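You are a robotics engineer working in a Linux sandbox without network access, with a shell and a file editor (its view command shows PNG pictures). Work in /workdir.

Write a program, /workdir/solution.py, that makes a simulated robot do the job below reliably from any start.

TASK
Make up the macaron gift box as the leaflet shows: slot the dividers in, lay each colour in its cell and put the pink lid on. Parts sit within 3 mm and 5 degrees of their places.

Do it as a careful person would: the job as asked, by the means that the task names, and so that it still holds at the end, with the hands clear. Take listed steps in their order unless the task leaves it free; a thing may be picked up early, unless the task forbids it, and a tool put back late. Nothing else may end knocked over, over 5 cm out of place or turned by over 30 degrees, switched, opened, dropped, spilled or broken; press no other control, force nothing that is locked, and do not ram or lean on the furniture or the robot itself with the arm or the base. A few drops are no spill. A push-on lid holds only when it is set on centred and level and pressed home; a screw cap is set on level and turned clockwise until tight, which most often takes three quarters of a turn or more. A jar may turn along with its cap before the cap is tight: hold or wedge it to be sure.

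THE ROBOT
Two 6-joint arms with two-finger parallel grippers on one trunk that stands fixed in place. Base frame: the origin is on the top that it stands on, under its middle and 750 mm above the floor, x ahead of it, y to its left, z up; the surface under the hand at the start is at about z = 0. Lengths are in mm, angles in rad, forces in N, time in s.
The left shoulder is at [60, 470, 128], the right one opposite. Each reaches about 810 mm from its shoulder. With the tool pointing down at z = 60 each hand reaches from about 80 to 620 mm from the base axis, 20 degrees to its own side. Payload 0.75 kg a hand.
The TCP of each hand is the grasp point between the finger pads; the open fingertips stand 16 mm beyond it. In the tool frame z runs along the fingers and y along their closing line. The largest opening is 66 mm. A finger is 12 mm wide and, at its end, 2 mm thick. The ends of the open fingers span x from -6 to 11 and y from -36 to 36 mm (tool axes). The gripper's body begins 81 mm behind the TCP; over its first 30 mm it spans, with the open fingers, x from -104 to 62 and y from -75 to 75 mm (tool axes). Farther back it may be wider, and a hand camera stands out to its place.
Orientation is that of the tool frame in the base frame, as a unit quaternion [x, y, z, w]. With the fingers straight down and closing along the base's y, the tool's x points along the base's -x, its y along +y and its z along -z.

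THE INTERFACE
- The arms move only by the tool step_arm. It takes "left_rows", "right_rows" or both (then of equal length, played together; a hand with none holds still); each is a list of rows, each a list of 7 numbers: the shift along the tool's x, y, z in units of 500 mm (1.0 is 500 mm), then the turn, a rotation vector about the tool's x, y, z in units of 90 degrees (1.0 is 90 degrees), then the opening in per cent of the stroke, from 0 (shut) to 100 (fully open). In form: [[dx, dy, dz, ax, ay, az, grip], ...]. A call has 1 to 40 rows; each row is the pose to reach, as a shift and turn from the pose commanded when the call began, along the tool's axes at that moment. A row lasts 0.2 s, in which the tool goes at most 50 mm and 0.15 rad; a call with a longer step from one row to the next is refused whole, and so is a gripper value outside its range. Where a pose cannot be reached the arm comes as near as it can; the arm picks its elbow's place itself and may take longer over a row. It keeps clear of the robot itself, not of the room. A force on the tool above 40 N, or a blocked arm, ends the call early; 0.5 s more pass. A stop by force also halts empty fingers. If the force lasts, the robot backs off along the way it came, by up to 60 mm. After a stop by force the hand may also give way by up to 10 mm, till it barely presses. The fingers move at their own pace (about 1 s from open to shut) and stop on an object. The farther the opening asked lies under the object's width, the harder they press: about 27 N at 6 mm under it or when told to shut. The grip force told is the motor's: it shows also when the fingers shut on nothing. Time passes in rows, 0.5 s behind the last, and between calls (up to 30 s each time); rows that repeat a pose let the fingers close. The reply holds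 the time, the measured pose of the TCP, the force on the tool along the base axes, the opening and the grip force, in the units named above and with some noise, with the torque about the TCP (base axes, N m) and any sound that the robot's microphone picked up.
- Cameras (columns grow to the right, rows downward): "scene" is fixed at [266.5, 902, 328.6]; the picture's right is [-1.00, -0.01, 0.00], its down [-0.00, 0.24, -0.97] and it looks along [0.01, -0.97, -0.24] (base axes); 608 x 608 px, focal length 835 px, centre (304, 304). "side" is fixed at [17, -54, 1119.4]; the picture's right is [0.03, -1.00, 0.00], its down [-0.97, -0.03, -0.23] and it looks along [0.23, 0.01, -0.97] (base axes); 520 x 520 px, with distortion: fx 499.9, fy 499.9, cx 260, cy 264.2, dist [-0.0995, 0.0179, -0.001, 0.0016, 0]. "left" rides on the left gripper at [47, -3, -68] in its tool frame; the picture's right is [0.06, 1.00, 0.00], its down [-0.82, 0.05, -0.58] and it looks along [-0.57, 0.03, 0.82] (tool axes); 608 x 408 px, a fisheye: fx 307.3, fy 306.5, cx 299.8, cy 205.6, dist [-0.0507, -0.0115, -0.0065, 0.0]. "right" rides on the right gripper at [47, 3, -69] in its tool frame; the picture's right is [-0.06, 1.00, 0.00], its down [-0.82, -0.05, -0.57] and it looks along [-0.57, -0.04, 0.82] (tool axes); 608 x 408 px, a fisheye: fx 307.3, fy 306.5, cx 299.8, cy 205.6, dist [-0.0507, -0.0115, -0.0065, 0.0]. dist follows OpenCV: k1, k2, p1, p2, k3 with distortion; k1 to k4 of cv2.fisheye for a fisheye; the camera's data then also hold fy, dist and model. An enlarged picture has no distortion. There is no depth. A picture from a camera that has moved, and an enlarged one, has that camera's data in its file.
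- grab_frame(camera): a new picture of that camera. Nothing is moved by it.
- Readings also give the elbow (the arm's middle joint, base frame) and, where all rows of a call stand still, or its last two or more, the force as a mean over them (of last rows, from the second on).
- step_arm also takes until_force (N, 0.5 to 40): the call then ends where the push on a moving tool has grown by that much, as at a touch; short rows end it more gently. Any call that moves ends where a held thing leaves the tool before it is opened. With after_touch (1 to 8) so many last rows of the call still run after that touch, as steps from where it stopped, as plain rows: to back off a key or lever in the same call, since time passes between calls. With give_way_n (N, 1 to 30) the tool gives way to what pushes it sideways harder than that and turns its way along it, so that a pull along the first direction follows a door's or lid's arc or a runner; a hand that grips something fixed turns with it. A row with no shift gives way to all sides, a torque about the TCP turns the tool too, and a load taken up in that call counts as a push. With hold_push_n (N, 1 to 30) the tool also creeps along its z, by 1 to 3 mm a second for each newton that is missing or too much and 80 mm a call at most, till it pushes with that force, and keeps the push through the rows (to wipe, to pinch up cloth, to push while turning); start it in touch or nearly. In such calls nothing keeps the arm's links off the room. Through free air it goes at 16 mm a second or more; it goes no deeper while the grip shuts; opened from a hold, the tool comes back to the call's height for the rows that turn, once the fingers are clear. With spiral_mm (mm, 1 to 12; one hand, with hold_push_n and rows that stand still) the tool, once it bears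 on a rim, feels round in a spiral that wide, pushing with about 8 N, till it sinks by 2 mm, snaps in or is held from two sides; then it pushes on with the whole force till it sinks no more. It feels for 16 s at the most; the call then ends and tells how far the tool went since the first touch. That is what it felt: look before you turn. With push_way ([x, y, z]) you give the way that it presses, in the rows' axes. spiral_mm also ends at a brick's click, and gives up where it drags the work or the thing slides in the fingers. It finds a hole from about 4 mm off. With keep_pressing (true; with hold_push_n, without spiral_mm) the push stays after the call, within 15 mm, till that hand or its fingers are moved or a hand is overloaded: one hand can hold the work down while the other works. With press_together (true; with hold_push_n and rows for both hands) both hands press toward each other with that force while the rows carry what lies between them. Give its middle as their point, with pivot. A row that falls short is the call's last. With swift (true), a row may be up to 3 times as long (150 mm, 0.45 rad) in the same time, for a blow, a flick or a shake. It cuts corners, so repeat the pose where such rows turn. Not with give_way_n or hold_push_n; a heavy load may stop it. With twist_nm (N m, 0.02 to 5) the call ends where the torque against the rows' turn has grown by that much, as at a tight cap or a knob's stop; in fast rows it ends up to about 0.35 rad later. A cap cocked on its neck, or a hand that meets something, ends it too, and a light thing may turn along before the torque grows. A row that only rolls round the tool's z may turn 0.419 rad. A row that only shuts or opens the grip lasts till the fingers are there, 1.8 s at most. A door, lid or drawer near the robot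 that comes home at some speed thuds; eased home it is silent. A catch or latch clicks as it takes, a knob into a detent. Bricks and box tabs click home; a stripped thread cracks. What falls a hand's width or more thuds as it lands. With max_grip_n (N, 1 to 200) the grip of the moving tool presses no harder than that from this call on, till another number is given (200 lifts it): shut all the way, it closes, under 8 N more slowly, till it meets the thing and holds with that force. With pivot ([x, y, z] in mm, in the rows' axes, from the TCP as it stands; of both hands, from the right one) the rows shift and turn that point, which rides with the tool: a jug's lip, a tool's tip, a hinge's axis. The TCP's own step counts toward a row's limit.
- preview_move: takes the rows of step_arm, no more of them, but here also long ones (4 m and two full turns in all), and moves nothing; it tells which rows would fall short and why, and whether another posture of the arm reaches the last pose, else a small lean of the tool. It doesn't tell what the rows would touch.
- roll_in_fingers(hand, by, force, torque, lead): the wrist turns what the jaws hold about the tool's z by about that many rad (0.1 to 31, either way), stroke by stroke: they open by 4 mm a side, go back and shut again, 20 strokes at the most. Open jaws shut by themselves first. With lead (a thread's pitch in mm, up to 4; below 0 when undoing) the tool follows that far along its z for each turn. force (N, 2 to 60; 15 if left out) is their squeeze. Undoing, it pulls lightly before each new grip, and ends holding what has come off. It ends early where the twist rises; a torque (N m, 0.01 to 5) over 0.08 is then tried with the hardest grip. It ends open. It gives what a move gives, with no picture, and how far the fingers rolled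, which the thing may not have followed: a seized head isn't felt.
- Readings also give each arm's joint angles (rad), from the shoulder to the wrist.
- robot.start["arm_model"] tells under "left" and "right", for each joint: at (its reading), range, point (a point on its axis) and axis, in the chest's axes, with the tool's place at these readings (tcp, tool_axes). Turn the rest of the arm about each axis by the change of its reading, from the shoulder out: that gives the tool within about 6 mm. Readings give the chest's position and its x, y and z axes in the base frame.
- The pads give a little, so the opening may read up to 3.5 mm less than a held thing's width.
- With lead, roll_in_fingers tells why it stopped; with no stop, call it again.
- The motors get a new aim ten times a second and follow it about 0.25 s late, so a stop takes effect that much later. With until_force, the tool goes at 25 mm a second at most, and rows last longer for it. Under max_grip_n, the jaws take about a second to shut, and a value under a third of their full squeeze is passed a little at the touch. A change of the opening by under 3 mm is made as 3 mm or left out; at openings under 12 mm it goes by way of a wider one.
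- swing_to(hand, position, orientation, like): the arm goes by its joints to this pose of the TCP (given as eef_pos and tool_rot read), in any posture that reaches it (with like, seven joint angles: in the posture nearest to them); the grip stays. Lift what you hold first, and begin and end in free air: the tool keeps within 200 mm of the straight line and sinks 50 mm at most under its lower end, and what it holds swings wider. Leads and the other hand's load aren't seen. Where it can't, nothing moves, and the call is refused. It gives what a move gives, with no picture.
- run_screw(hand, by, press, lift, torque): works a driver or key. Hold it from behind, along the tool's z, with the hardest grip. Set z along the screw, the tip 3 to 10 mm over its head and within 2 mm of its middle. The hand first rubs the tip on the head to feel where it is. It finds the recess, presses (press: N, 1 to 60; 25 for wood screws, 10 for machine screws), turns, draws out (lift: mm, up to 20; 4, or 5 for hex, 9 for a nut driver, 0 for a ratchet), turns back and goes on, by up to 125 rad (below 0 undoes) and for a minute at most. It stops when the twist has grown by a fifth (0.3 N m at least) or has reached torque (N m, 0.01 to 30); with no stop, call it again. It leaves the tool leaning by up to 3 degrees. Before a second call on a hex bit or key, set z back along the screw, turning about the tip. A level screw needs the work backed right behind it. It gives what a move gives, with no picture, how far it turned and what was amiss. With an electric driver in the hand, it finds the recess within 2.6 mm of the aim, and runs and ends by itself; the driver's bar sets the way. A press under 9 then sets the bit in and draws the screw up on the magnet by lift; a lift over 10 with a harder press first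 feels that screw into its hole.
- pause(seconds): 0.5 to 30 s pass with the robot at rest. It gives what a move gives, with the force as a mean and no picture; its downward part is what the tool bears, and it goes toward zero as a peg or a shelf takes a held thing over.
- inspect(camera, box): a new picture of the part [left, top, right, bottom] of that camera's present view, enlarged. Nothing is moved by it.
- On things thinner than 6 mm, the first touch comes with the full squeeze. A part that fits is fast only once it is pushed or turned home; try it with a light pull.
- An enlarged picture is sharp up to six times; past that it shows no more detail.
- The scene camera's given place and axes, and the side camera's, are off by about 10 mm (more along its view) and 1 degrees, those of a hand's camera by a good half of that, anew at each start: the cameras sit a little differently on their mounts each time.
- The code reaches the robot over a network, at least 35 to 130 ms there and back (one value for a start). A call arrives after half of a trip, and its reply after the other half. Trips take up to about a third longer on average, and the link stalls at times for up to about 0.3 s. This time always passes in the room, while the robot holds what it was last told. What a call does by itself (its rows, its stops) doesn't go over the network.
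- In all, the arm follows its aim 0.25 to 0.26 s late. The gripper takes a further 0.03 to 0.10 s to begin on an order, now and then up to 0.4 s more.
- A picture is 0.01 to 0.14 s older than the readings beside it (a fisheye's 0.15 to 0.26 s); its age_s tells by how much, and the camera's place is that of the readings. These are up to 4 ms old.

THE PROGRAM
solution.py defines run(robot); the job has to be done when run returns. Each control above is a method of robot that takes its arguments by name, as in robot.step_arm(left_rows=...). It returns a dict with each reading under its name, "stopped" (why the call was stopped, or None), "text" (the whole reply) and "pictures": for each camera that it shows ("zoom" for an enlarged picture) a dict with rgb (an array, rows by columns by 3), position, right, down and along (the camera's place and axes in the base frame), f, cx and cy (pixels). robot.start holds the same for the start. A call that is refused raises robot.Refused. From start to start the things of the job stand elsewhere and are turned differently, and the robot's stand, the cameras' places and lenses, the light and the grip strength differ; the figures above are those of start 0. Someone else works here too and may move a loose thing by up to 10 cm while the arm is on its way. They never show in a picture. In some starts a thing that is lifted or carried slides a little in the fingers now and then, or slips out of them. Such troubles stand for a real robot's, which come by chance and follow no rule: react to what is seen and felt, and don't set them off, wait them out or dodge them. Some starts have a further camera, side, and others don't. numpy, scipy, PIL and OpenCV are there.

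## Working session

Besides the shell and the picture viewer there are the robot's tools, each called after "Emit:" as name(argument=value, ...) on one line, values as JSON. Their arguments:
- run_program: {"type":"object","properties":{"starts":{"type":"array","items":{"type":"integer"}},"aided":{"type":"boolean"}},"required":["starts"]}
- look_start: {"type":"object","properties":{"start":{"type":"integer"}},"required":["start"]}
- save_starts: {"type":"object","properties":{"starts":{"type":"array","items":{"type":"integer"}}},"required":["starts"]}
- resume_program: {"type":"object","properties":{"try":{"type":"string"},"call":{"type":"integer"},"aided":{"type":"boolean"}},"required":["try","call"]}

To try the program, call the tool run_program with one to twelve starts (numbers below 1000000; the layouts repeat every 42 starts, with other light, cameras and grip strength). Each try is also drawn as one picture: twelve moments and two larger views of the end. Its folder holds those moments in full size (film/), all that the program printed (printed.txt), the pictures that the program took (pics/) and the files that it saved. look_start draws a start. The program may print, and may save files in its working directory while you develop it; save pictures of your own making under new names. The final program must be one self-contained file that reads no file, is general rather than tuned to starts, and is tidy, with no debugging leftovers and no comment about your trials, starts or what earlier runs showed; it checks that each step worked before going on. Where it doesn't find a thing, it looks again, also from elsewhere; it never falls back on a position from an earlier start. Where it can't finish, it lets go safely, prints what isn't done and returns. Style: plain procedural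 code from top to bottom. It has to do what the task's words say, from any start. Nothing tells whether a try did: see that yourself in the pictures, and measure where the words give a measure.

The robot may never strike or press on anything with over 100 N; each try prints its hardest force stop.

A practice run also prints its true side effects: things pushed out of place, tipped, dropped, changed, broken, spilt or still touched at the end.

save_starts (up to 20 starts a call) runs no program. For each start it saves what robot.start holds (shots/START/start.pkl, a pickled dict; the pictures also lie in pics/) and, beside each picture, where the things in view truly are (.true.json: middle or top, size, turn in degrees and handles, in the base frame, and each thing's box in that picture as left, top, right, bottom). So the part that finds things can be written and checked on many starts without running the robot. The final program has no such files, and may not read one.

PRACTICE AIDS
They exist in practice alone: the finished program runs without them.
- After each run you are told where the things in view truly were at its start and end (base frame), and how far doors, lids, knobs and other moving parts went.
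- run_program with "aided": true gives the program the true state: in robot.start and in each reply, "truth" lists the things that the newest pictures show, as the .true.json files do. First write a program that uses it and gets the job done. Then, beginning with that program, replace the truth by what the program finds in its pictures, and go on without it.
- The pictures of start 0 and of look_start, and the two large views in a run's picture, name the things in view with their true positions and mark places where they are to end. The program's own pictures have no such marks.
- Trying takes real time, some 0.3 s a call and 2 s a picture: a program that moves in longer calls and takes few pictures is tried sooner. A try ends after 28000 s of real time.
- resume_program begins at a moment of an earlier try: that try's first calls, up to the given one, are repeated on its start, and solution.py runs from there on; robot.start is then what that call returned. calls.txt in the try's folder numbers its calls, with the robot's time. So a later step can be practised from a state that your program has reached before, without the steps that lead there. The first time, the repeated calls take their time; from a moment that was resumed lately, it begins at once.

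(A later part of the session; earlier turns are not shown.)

View /workdir/tmp/a.png

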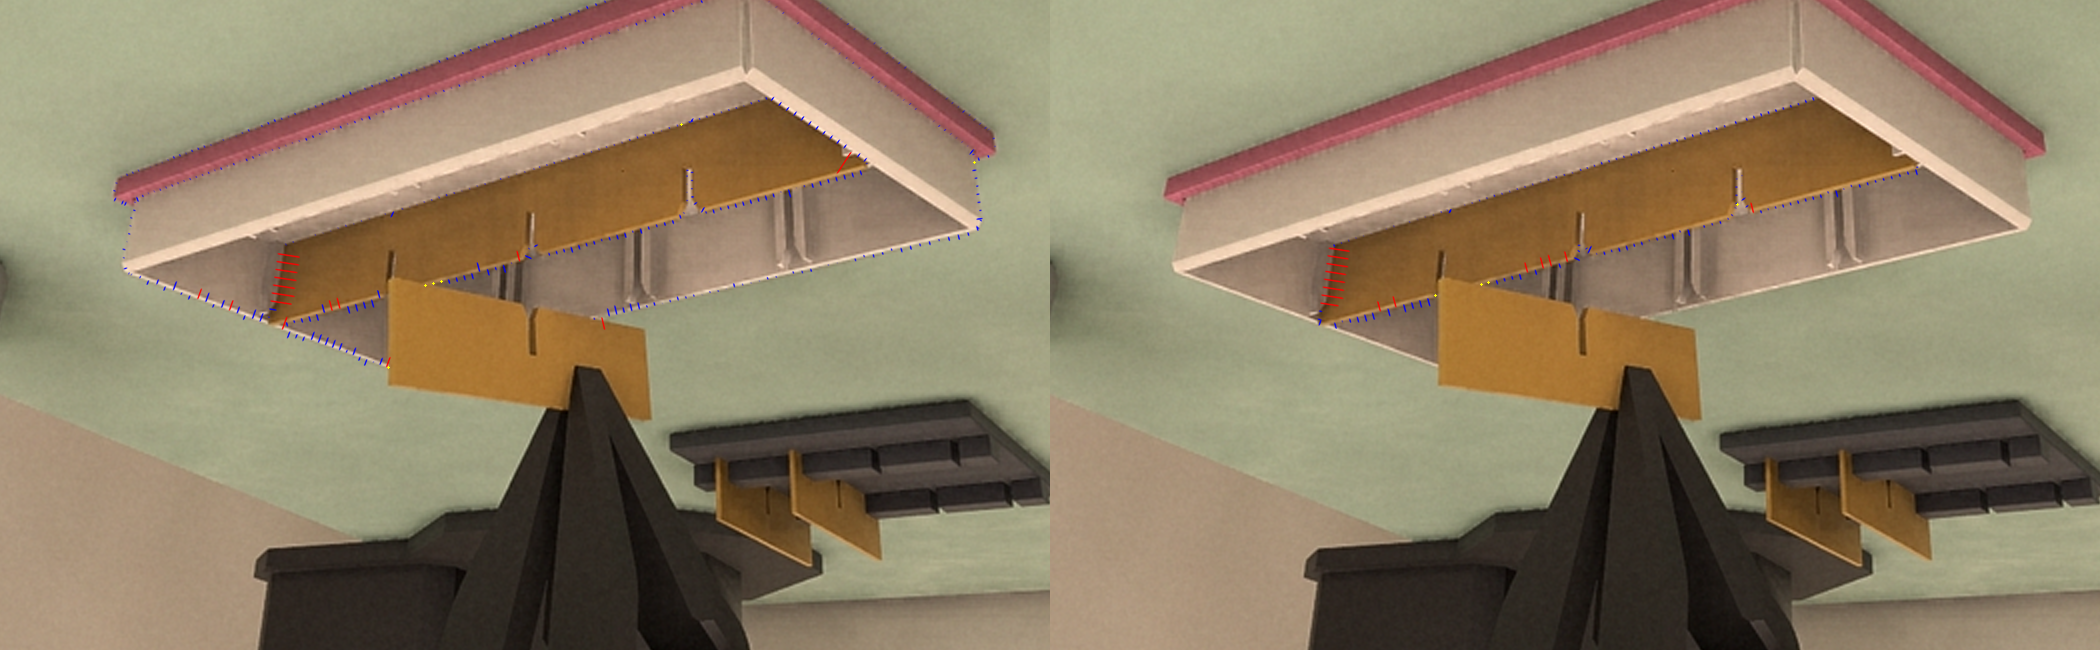

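```bash
cd /workdir && wc -l src/*.py && cat src/a_geometry.py src/b_models.py
```

```text
   89 src/a_geometry.py
  113 src/b_models.py
  228 src/c_vision.py
  225 src/d_arms.py
  249 src/e_finding.py
  367 src/f_handling.py
   38 src/z_run.py
 1309 total
"""Makes up the macaron gift box: first the dividers, then the macarons, then the lid.

The hand cameras find the things by fitting solid models to the colour edges in their pictures,
and the same fits calibrate the arms. The right hand sets the dividers and the lid while the left
camera watches from the side. The left hand lays the macarons.

Lengths are in mm and angles in rad. A pose is a 4 x 4 matrix. The pose of a thing is that of the
middle of its foot, with x along its long side and z up.
"""
import cv2
import numpy as np
from scipy.optimize import least_squares
from scipy.spatial import ConvexHull
from scipy.spatial.transform import Rotation

HANDS = ('left', 'right')
TABLE, OTHER, SLATE, CARD, PINK, WINE, GOLD, BLUE, BEIGE, RED, ORANGE, FINGER = range(12)

# The leaflet's plan: the middle of each cell in the box, and the colour that goes there.
PLAN = {(-75, 25): BLUE, (-25, 25): BEIGE, (25, 25): RED, (75, 25): ORANGE,
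        (-75, -25): RED, (-25, -25): ORANGE, (25, -25): BLUE, (75, -25): BEIGE}
FLOOR, RIM, PLINTH = 4, 26, 5.5
DIVIDER_HEIGHT, MACARON_HEIGHT, LID_HEIGHT = 23, 26, 31
FULL_GAP = 66
FINGERTIP = (3, 0, 16)
PLAY = np.array([5, 11, 7.8, 1.5, 1.6, 5.1]) / 1000

# Each material's chroma (log R/G, log B/G) against the table: two ends of a line and a tolerance.
TINTS = {TABLE: ((-0.03, -0.05), (0.02, 0.02), 0.06), SLATE: ((0.04, 0.09), (0.15, 0.2), 0.07),
         CARD: ((0.14, 0.0), (0.21, 0.12), 0.07), PINK: ((0.42, 0.1), (0.75, 0.3), 0.13),
         WINE: ((0.55, 0.12), (1.3, 0.36), 0.17), GOLD: ((0.28, -0.25), (0.5, -1.2), 0.13),
         BLUE: ((-0.15, 0.4), (-0.45, 0.65), 0.12), BEIGE: ((0.3, -0.14), (0.42, -0.33), 0.08),
         RED: ((0.95, 0.15), (1.6, 0.3), 0.16), ORANGE: ((0.52, -0.55), (0.85, -1.1), 0.13)}

arms = {}
things = {}
sightings = []


# ---------------------------------------------------------------- poses

def frame(position=(0, 0, 0), turn=(0, 0, 0)):
    pose = np.eye(4)
    pose[:3, :3] = cv2.Rodrigues(np.array(turn, float))[0]
    pose[:3, 3] = position
    return pose


def inverse(pose):
    back = np.eye(4)
    back[:3, :3] = pose[:3, :3].T
    back[:3, 3] = -pose[:3, :3].T @ pose[:3, 3]
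    return back


def apply(pose, points):
    return np.asarray(points, float) @ pose[:3, :3].T + pose[:3, 3]


def twist(pose):
    """The shift and the rotation vector of a pose, as six numbers."""
    return np.r_[pose[:3, 3], Rotation.from_matrix(pose[:3, :3]).as_rotvec()]


def difference(pose, target):
    """The shift and the turn, in base axes, that take a pose to a target."""
    return np.r_[target[:3, 3] - pose[:3, 3], twist(target @ inverse(pose))[3:]]


def wrap(angle):
    return (angle + np.pi) % (2 * np.pi) - np.pi


def heading_of(pose):
    return np.arctan2(pose[1, 0], pose[0, 0])


def upright(position, heading):
    return frame(position, (0, 0, heading))


def raised(pose, height):
    return frame((0, 0, height)) @ pose


def pointing(position, heading, lean=0):
    """The tool pose with the fingertips at a position and the camera facing along a heading."""
    return upright(position, heading) @ frame(turn=(0, np.pi - lean, 0)) @ inverse(frame(FINGERTIP))


# ---------------------------------------------------------------- solid models

def solid(corners, material, outlined=True):
    """A convex solid. The edges of an outlined one are looked for in the pictures."""
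    corners = np.array(corners, float)
    hull = ConvexHull(corners)
    edges = [corners[np.intersect1d(hull.simplices[face], hull.simplices[other])]
             for face, others in enumerate(hull.neighbors) for other in others
             if outlined and other > face and hull.equations[face, :3] @ hull.equations[other, :3] < 0.9999]
    return dict(corners=corners, planes=np.unique(hull.equations.round(5), axis=0), edges=edges, material=material)


def prism(outline, axis, ends, material):
    return solid([np.insert(np.array(point, float), axis, end) for point in outline for end in ends], material)


def block(xs, ys, zs, material, outlined=True):
    return solid([(x, y, z) for x in xs for y in ys for z in zs], material, outlined)


def shape_of(solids):
    most = max(len(part['planes']) for part in solids)
    corners = np.concatenate([part['corners'] for part in solids])
    centre = (corners.min(0) + corners.max(0)) / 2
    return dict(planes=np.array([np.resize(part['planes'], (most, 4)) for part in solids], np.float32),
                materials=np.array([part['material'] for part in solids]),
                edges=np.reshape([edge for part in solids for edge in part['edges']], (-1, 2, 3)),
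                centre=centre, radius=np.linalg.norm(corners - centre, axis=1).max())


def box_shape():
    solids = [block((-101, 101), (-51, 51), (0, FLOOR), CARD, False)]
    for side in (-1, 1):
        for axis, across, along in ((0, 52, 102), (1, 102, 52)):
            wall = [(across - 3, 0), (across, 0), (across, RIM - 2.5), (across - 1.5, RIM), (across - 3, RIM)]
            solids.append(prism(np.multiply(wall, (side, 1)), axis, (1.5 - along, along - 1.5), CARD))
        solids.append(block((-105.7, 105.7), (side * 52, side * 55.7), (0, PLINTH), WINE))
        solids.append(block((side * 102, side * 105.7), (-52, 52), (0, PLINTH), WINE))
    return shape_of(solids)


def rack_shape():
    rails = [block((side * 30, side * 42), (-62, 62), (7.2, 16), SLATE) for side in (-1, 1)]
    return shape_of([block((-65, 65), (-62, 62), (0, 7.2), SLATE)] + rails)


def divider_shape(half, slots, slots_up):
    """A strip with slots that open toward one of its long edges."""
    closed, bottom, neck, mouth = (0, 11.25, 20, 23) if slots_up else (23, 11.75, 3, 0)
    solids = [block((slot - 1.4, slot + 1.4), (-1, 1), (closed, bottom), GOLD) for slot in slots]
    bounds = [-half] + slots + [half]
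    for start, end in zip(bounds, bounds[1:]):
        outline = []
        for bound, inward in ((start, 1), (end, -1)):
            inset = inward if bound in slots else 0
            outline += [(bound + 1.4 * inset, closed), (bound + 1.4 * inset, neck), (bound + 3.2 * inset, mouth)]
        solids.append(prism(outline, 1, (-1, 1), GOLD))
    return shape_of(solids)


def macaron_shape(colour):
    profile = ((12, 0), (17, 1.5), (19.6, 5), (19.6, 21), (17, 24.5), (12, 26))
    turns = np.linspace(0, 2 * np.pi, 20, endpoint=False)
    return shape_of([solid([(radius * np.cos(turn), radius * np.sin(turn), height)
                            for radius, height in profile for turn in turns], colour)])


def lid_shape():
    top = (LID_HEIGHT - 1, LID_HEIGHT)
    solids = [block((-8, 8), (-55.7, 55.7), top, WINE), block((-8, 8), (-36, 36), (LID_HEIGHT, 53), OTHER, False),
              block((-91.8, 91.8), (-41.75, 41.75), (top[0] - 0.2, top[0]), OTHER, False)]
    for side in (-1, 1):
        for end in (-1, 1):
            solids.append(block((end * 8, end * 105.7), (side * 52.7, side * 55.7), (0, LID_HEIGHT), PINK))
            solids.append(block((end * 8, end * 105.7), (side * 41.75, side * 52.7), top, PINK))
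        solids.append(block((side * 102.7, side * 105.7), (-52.7, 52.7), (0, LID_HEIGHT), PINK))
        solids.append(block((side * 91.8, side * 102.7), (-41.75, 41.75), top, PINK))
        solids.append(block((-8, 8), (side * 52.7, side * 55.7), (0, LID_HEIGHT), WINE))
    return shape_of(solids)


def finger_shape(side):
    """A finger in the tool's axes, with the face of its pad at y = 0."""
    tip = [(x, side * y, 16) for x in (-2, 8) for y in (0, 1.7)]
    neck = [(x, side * y, -16) for x in (-12.9, 14.7) for y in (2.9, 14.8)]
    knuckle = [(x, side * y, z) for x, y, z in ((-26, 7, -55), (18, 7, -55), (15, 36, -30), (18, 46, -55), (-26, 46, -55))]
    end = solid(tip + neck, FINGER)
    end['edges'] = [edge for edge in end['edges'] if edge[:, 2].max() > 0]
    return shape_of([end, solid(neck + knuckle, FINGER, False)])


def hand_shape():
    return shape_of([block((-104, 20), (-75, 75), (-200, -85), FINGER, False)])


def add_thing(name, shape, pose, on=None):
    things[name] = dict(shape=shape, pose=pose, on=on, touches=0)


def place(name, pose):
    """Notes a new pose of a thing. What is in it, on it or held by it goes along."""
    change = pose @ inverse(things[name]['pose'])
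    things[name]['pose'] = frame(pose[:3, 3], twist(pose)[3:])
    for other, thing in things.items():
        if thing['on'] == name:
            place(other, change @ thing['pose'])


def family(name):
    """A thing and all that goes along with it."""
    return [name] + [member for other in things if things[other]['on'] == name for member in family(other)]
```

```bash
cd /workdir && cat src/c_vision.py src/d_arms.py
```

```text
# ---------------------------------------------------------------- cameras and colours

def camera_pose(picture):
    axes = np.transpose([picture['right'], picture['down'], picture['along']])
    return frame(picture['position'], Rotation.from_matrix(axes).as_rotvec())


def fisheye_radius(view, angle):
    return angle * np.polyval(list(view['dist'][::-1]) + [1], angle * angle)


def project(view, points):
    """The pixels of points that are given in the camera's axes."""
    x, y, z = np.atleast_2d(points).T
    if view.get('model') == 'fisheye':
        radius = np.hypot(x, y) + 1e-9
        scale = fisheye_radius(view, np.minimum(np.arctan2(radius, z), 1.45)) / radius
    else:
        scale = 1 / np.maximum(z, 1e-3)
    return np.c_[view['f'] * x * scale + view['cx'], view.get('fy', view['f']) * y * scale + view['cy']]


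def rays(view, pixels):
    x, y = ((pixels - (view['cx'], view['cy'])) / (view['f'], view.get('fy', view['f']))).T
    radius = np.hypot(x, y) + 1e-9
    if view.get('model') == 'fisheye':
        angles = np.linspace(0, 1.45, 600)
        angle = np.interp(radius, fisheye_radius(view, angles), angles)
    else:
        angle = np.arctan(radius)
    return np.c_[np.sin(angle) * x / radius, np.sin(angle) * y / radius, np.cos(angle)]


def in_picture(view, pixels):
    height, width = view['rgb'].shape[:2]
    inside = np.all((pixels > 4) & (pixels < (width - 5, height - 5)), 1)
    if view.get('model') == 'fisheye':
        inside &= np.linalg.norm(pixels - (width / 2, height / 2), axis=1) < width / 2 - 8
    return inside


def chroma(colours):
    logs = np.log(np.maximum(colours, 0) + 0.02)
    return np.stack([logs[..., 0] - logs[..., 1], logs[..., 2] - logs[..., 1]], -1)


def table_colour(pictures):
    """The table's colour in a camera: the greenest of the colours that fill much of its pictures."""
    colours = np.concatenate([cv2.GaussianBlur(picture['rgb'].astype(np.float32), (0, 0), 1)[::2, ::2].reshape(-1, 3)
                              for picture in pictures])
    colours = colours[(colours[:, 1] > 60) & (colours.max(1) < 250)]
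    tints = chroma(colours)
    counts, reds, blues = np.histogram2d(*tints.T, bins=80, range=[(-0.8, 0.8)] * 2)
    counts = cv2.GaussianBlur(counts, (0, 0), 1)
    peaks = np.argwhere((counts >= cv2.dilate(counts, np.ones((5, 5)))) & (counts > 0.2 * counts.max()))
    row, column = min(peaks, key=lambda peak: 2 * peak[0] + peak[1])
    centre = np.array([reds[row], blues[column]]) + 0.01
    for _ in range(3):
        near = np.linalg.norm(tints - centre, axis=1) < 0.05
        centre = tints[near].mean(0)
    return (np.exp([centre[0], 0, centre[1]]) * np.median(colours[near, 1])).astype(np.float32)


def likeness(colours, material):
    """How well colours, given as shares of the table's colour, suit a material: from 0 to 1."""
    light = colours[..., 1] + 0.3 * colours[..., 0]
    if material == FINGER:
        return np.clip((0.65 - light) / 0.2, 0, 1)
    if material == OTHER:
        return np.zeros(light.shape)
    start, end, tolerance = (np.array(part) for part in TINTS[material])
    tints = chroma(colours) - start
    share = np.clip(tints @ (end - start) / np.sum((end - start) ** 2), 0, 1)
    miss = np.sum((tints - share[..., None] * (end - start)) ** 2, -1) / tolerance ** 2
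    darkest = 0.25 if material in (TABLE, CARD) else 0.1
    return np.exp(-0.5 * miss) * np.clip((light - darkest) / 0.12, 0, 1)


# ---------------------------------------------------------------- fitting models to pictures

def cast(scene, directions):
    """What rays from the camera meet: its distance, material, index in the scene, and whether it faces up."""
    count = len(directions)
    depth, material = np.full(count, np.inf), np.full(count, TABLE)
    owner, lit = np.full(count, -1), np.ones(count, bool)
    for index, (shape, pose) in enumerate(scene):
        centre = apply(pose, shape['centre'])
        outside = centre @ centre - shape['radius'] ** 2
        near = np.flatnonzero(directions @ centre > (np.sqrt(outside) if outside > 0 else -np.inf))
        if not len(near):
            continue
        back, planes = inverse(pose).astype(np.float32), shape['planes']
        slope = planes[..., :3] @ (back[:3, :3] @ directions[near].T.astype(np.float32))
        slope[np.abs(slope) < 1e-7] = 1e-7
        crossing = -(planes[..., :3] @ back[:3, 3] + planes[..., 3])[..., None] / slope
        entries = np.where(slope < 0, crossing, -np.inf)
        enter = entries.max(1)
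        enter[(enter > np.where(slope > 0, crossing, np.inf).min(1)) | (enter < 0)] = np.inf
        hit = np.flatnonzero(enter.min(0) < depth[near])
        first, ray = enter[:, hit].argmin(0), near[hit]
        depth[ray], material[ray], owner[ray] = enter[first, hit], shape['materials'][first], index
        lit[ray] = planes[first, entries[first, :, hit].argmax(1), 2] > 0.9
    return depth, material, owner, lit


def pick(samples, chosen):
    return {key: values[chosen] for key, values in samples.items()}


def expected_edges(view, scene, members, edges, pose):
    """Points along the edges where the picture should change from one material to another.

    The edges belong to the first so many members of the scene and are given in the frame pose.
    """
    ways = edges[:, 1] - edges[:, 0]
    probes = edges[:, :1] + ways[:, None] * np.linspace(0, 1, 5)[:, None]
    paths = project(view, apply(pose, probes.reshape(-1, 3))).reshape(len(edges), -1, 2)
    lengths = np.minimum(np.linalg.norm(np.diff(paths, axis=1), axis=2).sum(1), 1500) + 1e-6
    marks = np.arange(2, lengths.sum(), 4.0)
    which = np.searchsorted(np.cumsum(lengths), marks)
    points = edges[which, 1] - ways[which] * ((np.cumsum(lengths)[which] - marks) / lengths[which])[:, None]
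    seen = apply(pose, points)
    pixels = project(view, seen)
    tangents = project(view, apply(pose, points + 1e-3 * ways[which])) - pixels
    normals = tangents[:, ::-1] * (-1, 1) / (np.linalg.norm(tangents, axis=1, keepdims=True) + 1e-12)
    samples = pick(dict(points=points, seen=seen, pixels=pixels, normals=normals),
                   (seen[:, 2] > 5) & in_picture(view, pixels))
    distances = np.linalg.norm(samples['seen'], axis=1)
    samples = pick(samples, cast(scene, samples['seen'] / distances[:, None])[0] > distances - 0.3)
    across = samples['pixels'][:, None] + np.array([[-2], [-0.15], [0.15], [2]]) * samples['normals'][:, None]
    _, sides, owner, lit = (part.reshape(-1, 4) for part in cast(scene, rays(view, across.reshape(-1, 2))))
    own = (owner >= 0) & (owner < members)
    plain = (sides[:, 0] == sides[:, 1]) & (sides[:, 2] == sides[:, 3])
    crease = (sides == PINK).all(1) & (lit[:, 0] == lit[:, 1]) & (lit[:, 1] != lit[:, 2]) & (lit[:, 2] == lit[:, 3])
    samples.update(sides=sides[:, 1:3], own=own[:, 1:3] & (sides[:, 1:3] != OTHER), lit=lit[:, 2])
    return pick(samples, plain & ((sides[:, 1] != sides[:, 2]) | crease) & samples['own'].any(1))


def find_edges(view, samples, reach):
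    """How far along its normal each expected edge lies in the picture, and how clear it is there."""
    steps = np.arange(-2 * reach - 9, 2 * reach + 10) / 2
    middle = np.arange(9, len(steps) - 9)
    offsets, scores = np.zeros((2, len(samples['pixels'])))
    for pair in np.unique(samples['sides'], axis=0):
        chosen = np.all(samples['sides'] == pair, 1)
        group, rows = pick(samples, chosen), np.arange(chosen.sum())
        spots = group['pixels'][:, None] + steps[:, None] * group['normals'][:, None]
        aside = group['normals'][:, None, ::-1] * (1.5, -1.5)
        colours = np.maximum(sum(cv2.remap(view['image'], (spots + way * aside).astype(np.float32), None,
                                           cv2.INTER_CUBIC) for way in (-1, 0, 1)) / 3, 0)
        flanks = [sum(colours[:, middle + way * step] for step in (3, 4, 5)) / 3 for way in (-1, 1)]
        by_light = pair[0] == pair[1] or FINGER in pair or set(pair) == {TABLE, SLATE}
        if by_light:
            rising = np.where(group['lit'] if pair[0] == pair[1] else np.full(len(rows), pair[0] > pair[1]), 1, -1)
            contrast = rising[:, None] * np.log((flanks[1].sum(2) + 0.1) / (flanks[0].sum(2) + 0.1)) / 0.4
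        else:
            contrast = np.linalg.norm(chroma(flanks[1]) - chroma(flanks[0]), axis=2)
            contrast /= 0.15 if pair.max() in (SLATE, CARD, BEIGE) else 0.3
        suit = np.tanh(np.maximum(contrast, 0))
        for side in (0, 1):
            unlike = np.where(group['own'][:, side, None], 0, 0.6 * (1 - likeness(flanks[side], pair[1 - side])))
            suit = suit * np.sqrt(np.maximum(likeness(flanks[side], pair[side]), unlike))
        best = np.argmax(suit * (1 - 0.3 * (steps[middle] / (reach + 1)) ** 2), 1)
        if by_light:
            weights = np.outer(rising, (1, 1, 1))
        else:
            dull, vivid = (flanks[side][rows, best] for side in np.argsort(pair))
            weights = vivid - dull * (np.sum(dull * vivid, 1) / (np.sum(dull * dull, 1) + 1e-6))[:, None]
            weights *= np.sign(pair[1] - pair[0])
        signal = np.einsum('nsc,nc->ns', colours, weights)
        slope = np.zeros_like(signal)
        slope[:, 2:-2] = signal[:, 3:-1] + signal[:, 4:] - signal[:, 1:-3] - signal[:, :-4]
        window = middle[best][:, None] + np.arange(-5, 6)
        peak = window[rows, slope[rows[:, None], window].argmax(1)]
        before, top, after = (slope[rows, peak + way] for way in (-1, 0, 1))
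        between = (after - before) / np.maximum(2 * (2 * top - before - after), 1e-9)
        offsets[chosen], scores[chosen] = steps[peak] + 0.5 * np.clip(between, -1, 1), suit[rows, best]
    return offsets, scores


def fit(view, name, slack, start=None):
    """Moves a thing's model until its edges lie on those in the picture.

    The slack tells how far its pose may be off, along and about its own axes. Returns the pose and
    the share of the expected edges that were found there.
    """
    to_camera, back = inverse(view['pose']), inverse(things[name]['pose'])
    members = {other: back @ things[other]['pose'] for other in family(name)}
    edges = np.concatenate([apply(within, things[other]['shape']['edges']) for other, within in members.items()
                            if other == name or 'macaron' not in other])
    around = [(thing['shape'], to_camera @ thing['pose']) for other, thing in things.items() if other not in members]
    start = to_camera @ (things[name]['pose'] if start is None else start)
    slack, change = np.array(slack, float), np.zeros(6)
    reach = int(np.clip(1.5 * slack[:3].max() * view['f'] / np.linalg.norm(start[:3, 3]), 6, 28))
    nudges = np.diag([0.01] * 3 + [1e-4] * 3)

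    def along_normals(change):
        seen = apply(start @ frame(change[:3], change[3:]), found['points'])
        return np.sum(project(view, seen) * found['normals'], 1)

    for sweep in range(14):
        pose = start @ frame(change[:3], change[3:])
        scene = [(things[other]['shape'], pose @ within) for other, within in members.items()] + around
        samples = expected_edges(view, scene, len(members), edges, pose)
        offsets, scores = find_edges(view, samples, reach)
        found = pick(samples, scores > 0.4)
        if len(found['points']) < 10:
            return view['pose'] @ start, 0
        before = along_normals(change)
        goal = before + offsets[scores > 0.4]
        rough = np.maximum(1, 0.5 * view['f'] / np.linalg.norm(found['seen'], axis=1))
        for step in range(6):
            now = along_normals(change)
            slopes = np.transpose([(along_normals(change + nudge) - now) / nudge.sum() for nudge in nudges])
            weighted = slopes.T / (np.maximum(0.25 * rough, reach / 2 * 0.7 ** step) ** 2 + (now - goal) ** 2) / 4
            change = change - np.linalg.solve(weighted @ slopes + np.diag(slack ** -2),
                                              weighted @ (now - goal) + change / slack ** 2)
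        now = along_normals(change)
        moved = np.abs(now - before).max()
        if moved < 0.4 and reach == 2:
            break
        if moved < reach / 3 or sweep > 7:
            reach = max(2, reach // 2)
    share = np.sum(np.abs(now - goal) < 1.2 * rough) / max(len(scores), 25)
    TRACE(view, name, samples, scores, now - goal, share, change)  #dev
    return view['pose'] @ start @ frame(change[:3], change[3:]), share


# ---------------------------------------------------------------- the arms

def set_up_arm(robot, hand):
    """Takes an arm's joints and its camera's nominal mount from what the robot tells at the start."""
    model = robot.start['arm_model'][hand]
    joints = [index for index, axis in enumerate(model['axis']) if np.any(axis)]
    axes = np.array(model['axis'], float)[joints]
    chest = np.array(robot.start['chest position'])
    tool = frame(chest + model['tcp'], Rotation.from_matrix(np.transpose(model['tool_axes'])).as_rotvec())
    mount = inverse(tool) @ camera_pose(robot.start['pictures'][hand])
    angles = np.array(model['at'])[joints]
    arms[hand] = dict(axes=axes / np.linalg.norm(axes, axis=1)[:, None], points=chest + np.array(model['point'])[joints],
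                      first_angles=angles, first_tool=tool, limits=np.array(model['range'])[joints],
                      mount=mount, errors=np.zeros(16), angles=angles, command=None, moves=10, opening=FULL_GAP,
                      gap=robot.start[hand + '_finger_gap'], white=table_colour([robot.start['pictures'][hand]]))
    arms[hand]['command'] = angles + 0.85 * droop(hand, angles)
    add_thing(hand, hand_shape(), tool)
    for side in (-1, 1):
        add_thing(f'{hand} finger {side}', finger_shape(side), tool, hand)
    note_hand(hand)


def read_tool(hand, angles):
    """The tool's pose as the robot reads it at these joint angles, and its Jacobian."""
    arm, pose, axes, points = arms[hand], np.eye(4), [], []
    for axis, point, turn in zip(arm['axes'], arm['points'], angles - arm['first_angles']):
        axes.append(pose[:3, :3] @ axis)
        points.append(apply(pose, point))
        joint = frame(turn=axis * turn)
        joint[:3, 3] = point - joint[:3, :3] @ point
        pose = pose @ joint
    pose = pose @ arm['first_tool']
    return pose, np.c_[np.cross(axes, pose[:3, 3] - points), axes].T


def true_tool(hand, angles, errors=None):
    """The same with the arm's errors: joint offsets, sag, and a misfit at the hand."""
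    errors = arms[hand]['errors'] if errors is None else errors
    sag = np.r_[0, errors[6:10], 0] * read_tool(hand, angles)[1][2] / 500
    pose, jacobian = read_tool(hand, angles + errors[:6] + sag)
    return pose @ frame(errors[10:13], errors[13:]), jacobian


def droop(hand, angles):
    """How far the commands have to lead the joints to bear the arm's own weight."""
    levers = read_tool(hand, angles)[1][2] / 500
    return np.array([0, 0.028 * levers[1] - 0.01 * levers[2], 0.015 * levers[2], 0, 0, 0])


def solve(hand, target, angles, kinematics=true_tool):
    """The joint angles near the given ones that bring the tool to a pose, or None."""
    for _ in range(30):
        pose, jacobian = kinematics(hand, angles)
        miss = difference(pose, target)
        if np.abs(miss * (1, 1, 1, 200, 200, 200)).max() < 0.01:
            return angles
        step = np.linalg.lstsq(jacobian, miss, rcond=1e-7)[0]
        angles = angles + step / max(1, np.abs(step).max() / 0.4)
    return None


def shoulder(hand):
    return arms[hand]['points'][1]


def bearing(hand, point):
    """The heading from an arm's shoulder to a point."""
    return np.arctan2(point[1] - shoulder(hand)[1], point[0] - shoulder(hand)[0])


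def posture(hand, target):
    """The joint angles for a tool pose, with the elbow up; None if that is not well within reach."""
    arm = arms[hand]
    wrist = apply(target, (0, 0, -200))
    if not 130 < np.linalg.norm((wrist - shoulder(hand))[:2]) < np.linalg.norm(wrist - shoulder(hand)) + 1 < 597:
        return None
    outward = bearing(hand, wrist)
    seed = np.array([outward, 0.3, 1.3, 0, 1.5, wrap(outward - heading_of(target) + np.pi)])
    angles = solve(hand, target, seed * (arm['axes'][0, 2], 1, 1, 1, 1, arm['axes'][0, 2]))
    if angles is None:
        return None
    angles = wrap(angles)
    inside = np.all((angles > arm['limits'][:, 0] + 0.05) & (angles < arm['limits'][:, 1] - 0.05))
    return angles if inside and angles[2] > 0.33 and angles[4] > 0.3 else None


def crowding(target):
    """How far a hand at this pose juts toward the leaflet at the table's back, or toward the trunk."""
    x, y, z = apply(target, [(-135, 0, -150), (-104, 40, -85), (-104, -40, -85), (70, 0, -70),
                             (30, 78, -85), (30, -78, -85)]).T
    leaflet = np.minimum(np.minimum(x - 0.5 * z - 430, 300 - np.abs(y)), 320 - z)
    return max(0, leaflet.max(), (110 - np.hypot(x, y)).max())


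def easiest(hand, options, cost=lambda option: 0):
    """Of several options, each a list of tool poses, the one that the arm reaches most easily, or None."""
    rated = []
    for option in options:
        postures = [posture(hand, target) for target in option]
        if all(angles is not None for angles in postures):
            rolls = [arms[hand]['angles'][5]] + [angles[5] for angles in postures]
            effort = np.abs(np.diff(rolls)).sum() + 10 * max(0, np.abs(rolls[1:]).max() - 2.4)
            rated.append((effort + max(map(crowding, option)) + cost(option), option))
    return min(rated, key=lambda entry: entry[0])[1] if rated else None


def note_hand(hand):
    """Puts the hand, its fingers and its load where the newest readings say."""
    tool = true_tool(hand, arms[hand]['angles'])[0]
    place(hand, tool)
    for side in (-1, 1):
        things[f'{hand} finger {side}']['pose'] = tool @ frame((0, side * arms[hand]['gap'] / 2, 0))


def note_readings(reply):
    for hand, arm in arms.items():
        pose = frame(reply[hand + '_eef_pos'], Rotation.from_quat(reply[hand + '_tool_rot']).as_rotvec())
        seed = np.delete(reply[hand + '_joint angles'], 2)
        angles = solve(hand, pose, seed, read_tool)
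        arm.update(angles=seed if angles is None else angles, gap=reply[hand + '_finger_gap'])
        note_hand(hand)


def drive(robot, hand, commands, **limits):
    """Sends joint commands as rows. Returns whether all of them ran to their end."""
    arm = arms[hand]
    for first in range(0, len(commands), 40):
        back = inverse(read_tool(hand, arm['command'])[0])
        rows = [twist(back @ read_tool(hand, command)[0]) / np.repeat((500, np.pi / 2), 3)
                for command in commands[first:first + 40]]
        rows = [row.tolist() + [float(np.clip(100 * arm['opening'] / FULL_GAP, 0, 100))] for row in rows]
        reply = robot.step_arm(**{hand + '_rows': rows}, **limits)
        note_readings(reply)
        arm['command'] = commands[first:first + 40][-1]
        if reply['stopped'] or f'{hand} hand out of reach' in reply['text']:
            NOTE('cut short', hand, reply['stopped'], reply['text'][-420:-130] if not reply['stopped'] else '')  #dev
            arm.update(command=arm['angles'] + 0.5 * droop(hand, arm['angles']), moves=0)
            return False
    return True


def move(robot, hand, target, pace=35, touching=False, **limits):
    """Moves the tool along a straight line, by at most pace mm a row. Returns whether it went all the way.

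    Friction leaves each joint some play behind its command, so the command leads it by that much.
    Where the joints come to rest corrects the known command, unless the tool is touching something.
    """
    arm, goal = arms[hand], posture(hand, target)
    if goal is None:
        NOTE('no posture', hand, target[:3, 3], heading_of(target))  #dev
        return False
    start, origin = arm['angles'], things[hand]['pose'][:3, 3]
    distance = np.linalg.norm(target[:3, 3] - origin)
    turn = np.linalg.norm(difference(things[hand]['pose'], target)[3:])
    count = int(1.3 * max(distance / pace, turn / 0.1, np.abs(goal - start).max() / 0.1)) + 1
    shares = np.arange(1, count + 1) / count
    angles, commands = start, [arm['command']]
    for share in shares - 0.5 * np.sin(2 * np.pi * shares) / (2 * np.pi):
        between = start + share * (goal - start)
        pose = true_tool(hand, between)[0]
        pose[:3, 3] = origin + share * (target[:3, 3] - origin)
        previous, angles = angles, solve(hand, pose, between)
        angles = between if angles is None else angles
        command = angles + droop(hand, angles) + PLAY * np.clip((angles - previous) * count / 0.002, -1, 1)
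        step = difference(read_tool(hand, commands[-1])[0], read_tool(hand, command)[0])
        parts = int(max(np.linalg.norm(step[:3]) / 46, np.linalg.norm(step[3:]) / 0.135)) + 1
        commands += list(np.linspace(commands[-1], command, parts + 1)[1:])
    if not drive(robot, hand, commands[1:] + commands[-1:], **limits):
        return False
    if not touching:
        arm['moves'] += 1
        arm['command'] = arm['command'] - max(0.06, 0.7 / arm['moves']) * np.clip(goal - arm['angles'], -0.02, 0.02)
    ERR(hand, goal, touching, distance)  #dev
    return True


def settle(robot, hand, target, tolerance=(0.8, 1.2), pace=20):
    """Moves in free air, and corrects until the tool is within a tolerance sideways and in height."""
    for _ in range(6):
        if not move(robot, hand, target, pace):
            return False
        miss = difference(things[hand]['pose'], target)
        if np.linalg.norm(miss[:2]) < tolerance[0] and abs(miss[2]) < tolerance[1] and np.abs(miss[3:]).max() < 0.008:
            break
    return True


def set_fingers(robot, hand, opening, force=200):
    """Opens or shuts the fingers while the arm stands still. Returns the gap at which they stop."""
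    arms[hand]['opening'] = opening
    drive(robot, hand, [arms[hand]['command']] * 3, max_grip_n=force)
    for _ in range(6):
        gap = arms[hand]['gap']
        drive(robot, hand, [arms[hand]['command']])
        if abs(arms[hand]['gap'] - gap) < 0.3:
            break
    return arms[hand]['gap']


def rise(robot, hand, height, pace=20):
    """Lifts the fingertips to a height, and draws them inward where that is out of reach."""
    pose = things[hand]['pose']
    climb = height - apply(pose, FINGERTIP)[2]
    outward = upright((0, 0, 0), bearing(hand, pose[:3, 3]))[:3, 0]
    for inward in range(0, 200, 10):
        target = frame(np.array((0, 0, climb)) - inward * outward) @ pose
        if climb > 1 and posture(hand, target) is not None:
            return move(robot, hand, target, pace)
    return climb <= 1


def travel(robot, hand, target, height=80, pace=35):
    """Goes to a pose without letting the fingertips sink under a height on the way."""
    rise(robot, hand, height)
    above = raised(target, max(0, height - apply(target, FINGERTIP)[2]))
    if above[2, 3] > target[2, 3] + 3 and posture(hand, above) is not None:
        move(robot, hand, above, pace)
    return move(robot, hand, target, pace)


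def park(robot, hand):
    """Draws a hand back to its own side of the table."""
    travel(robot, hand, pointing(shoulder(hand) * (0, 0.9, 0) + (290, 0, 190), 0), 110)
```

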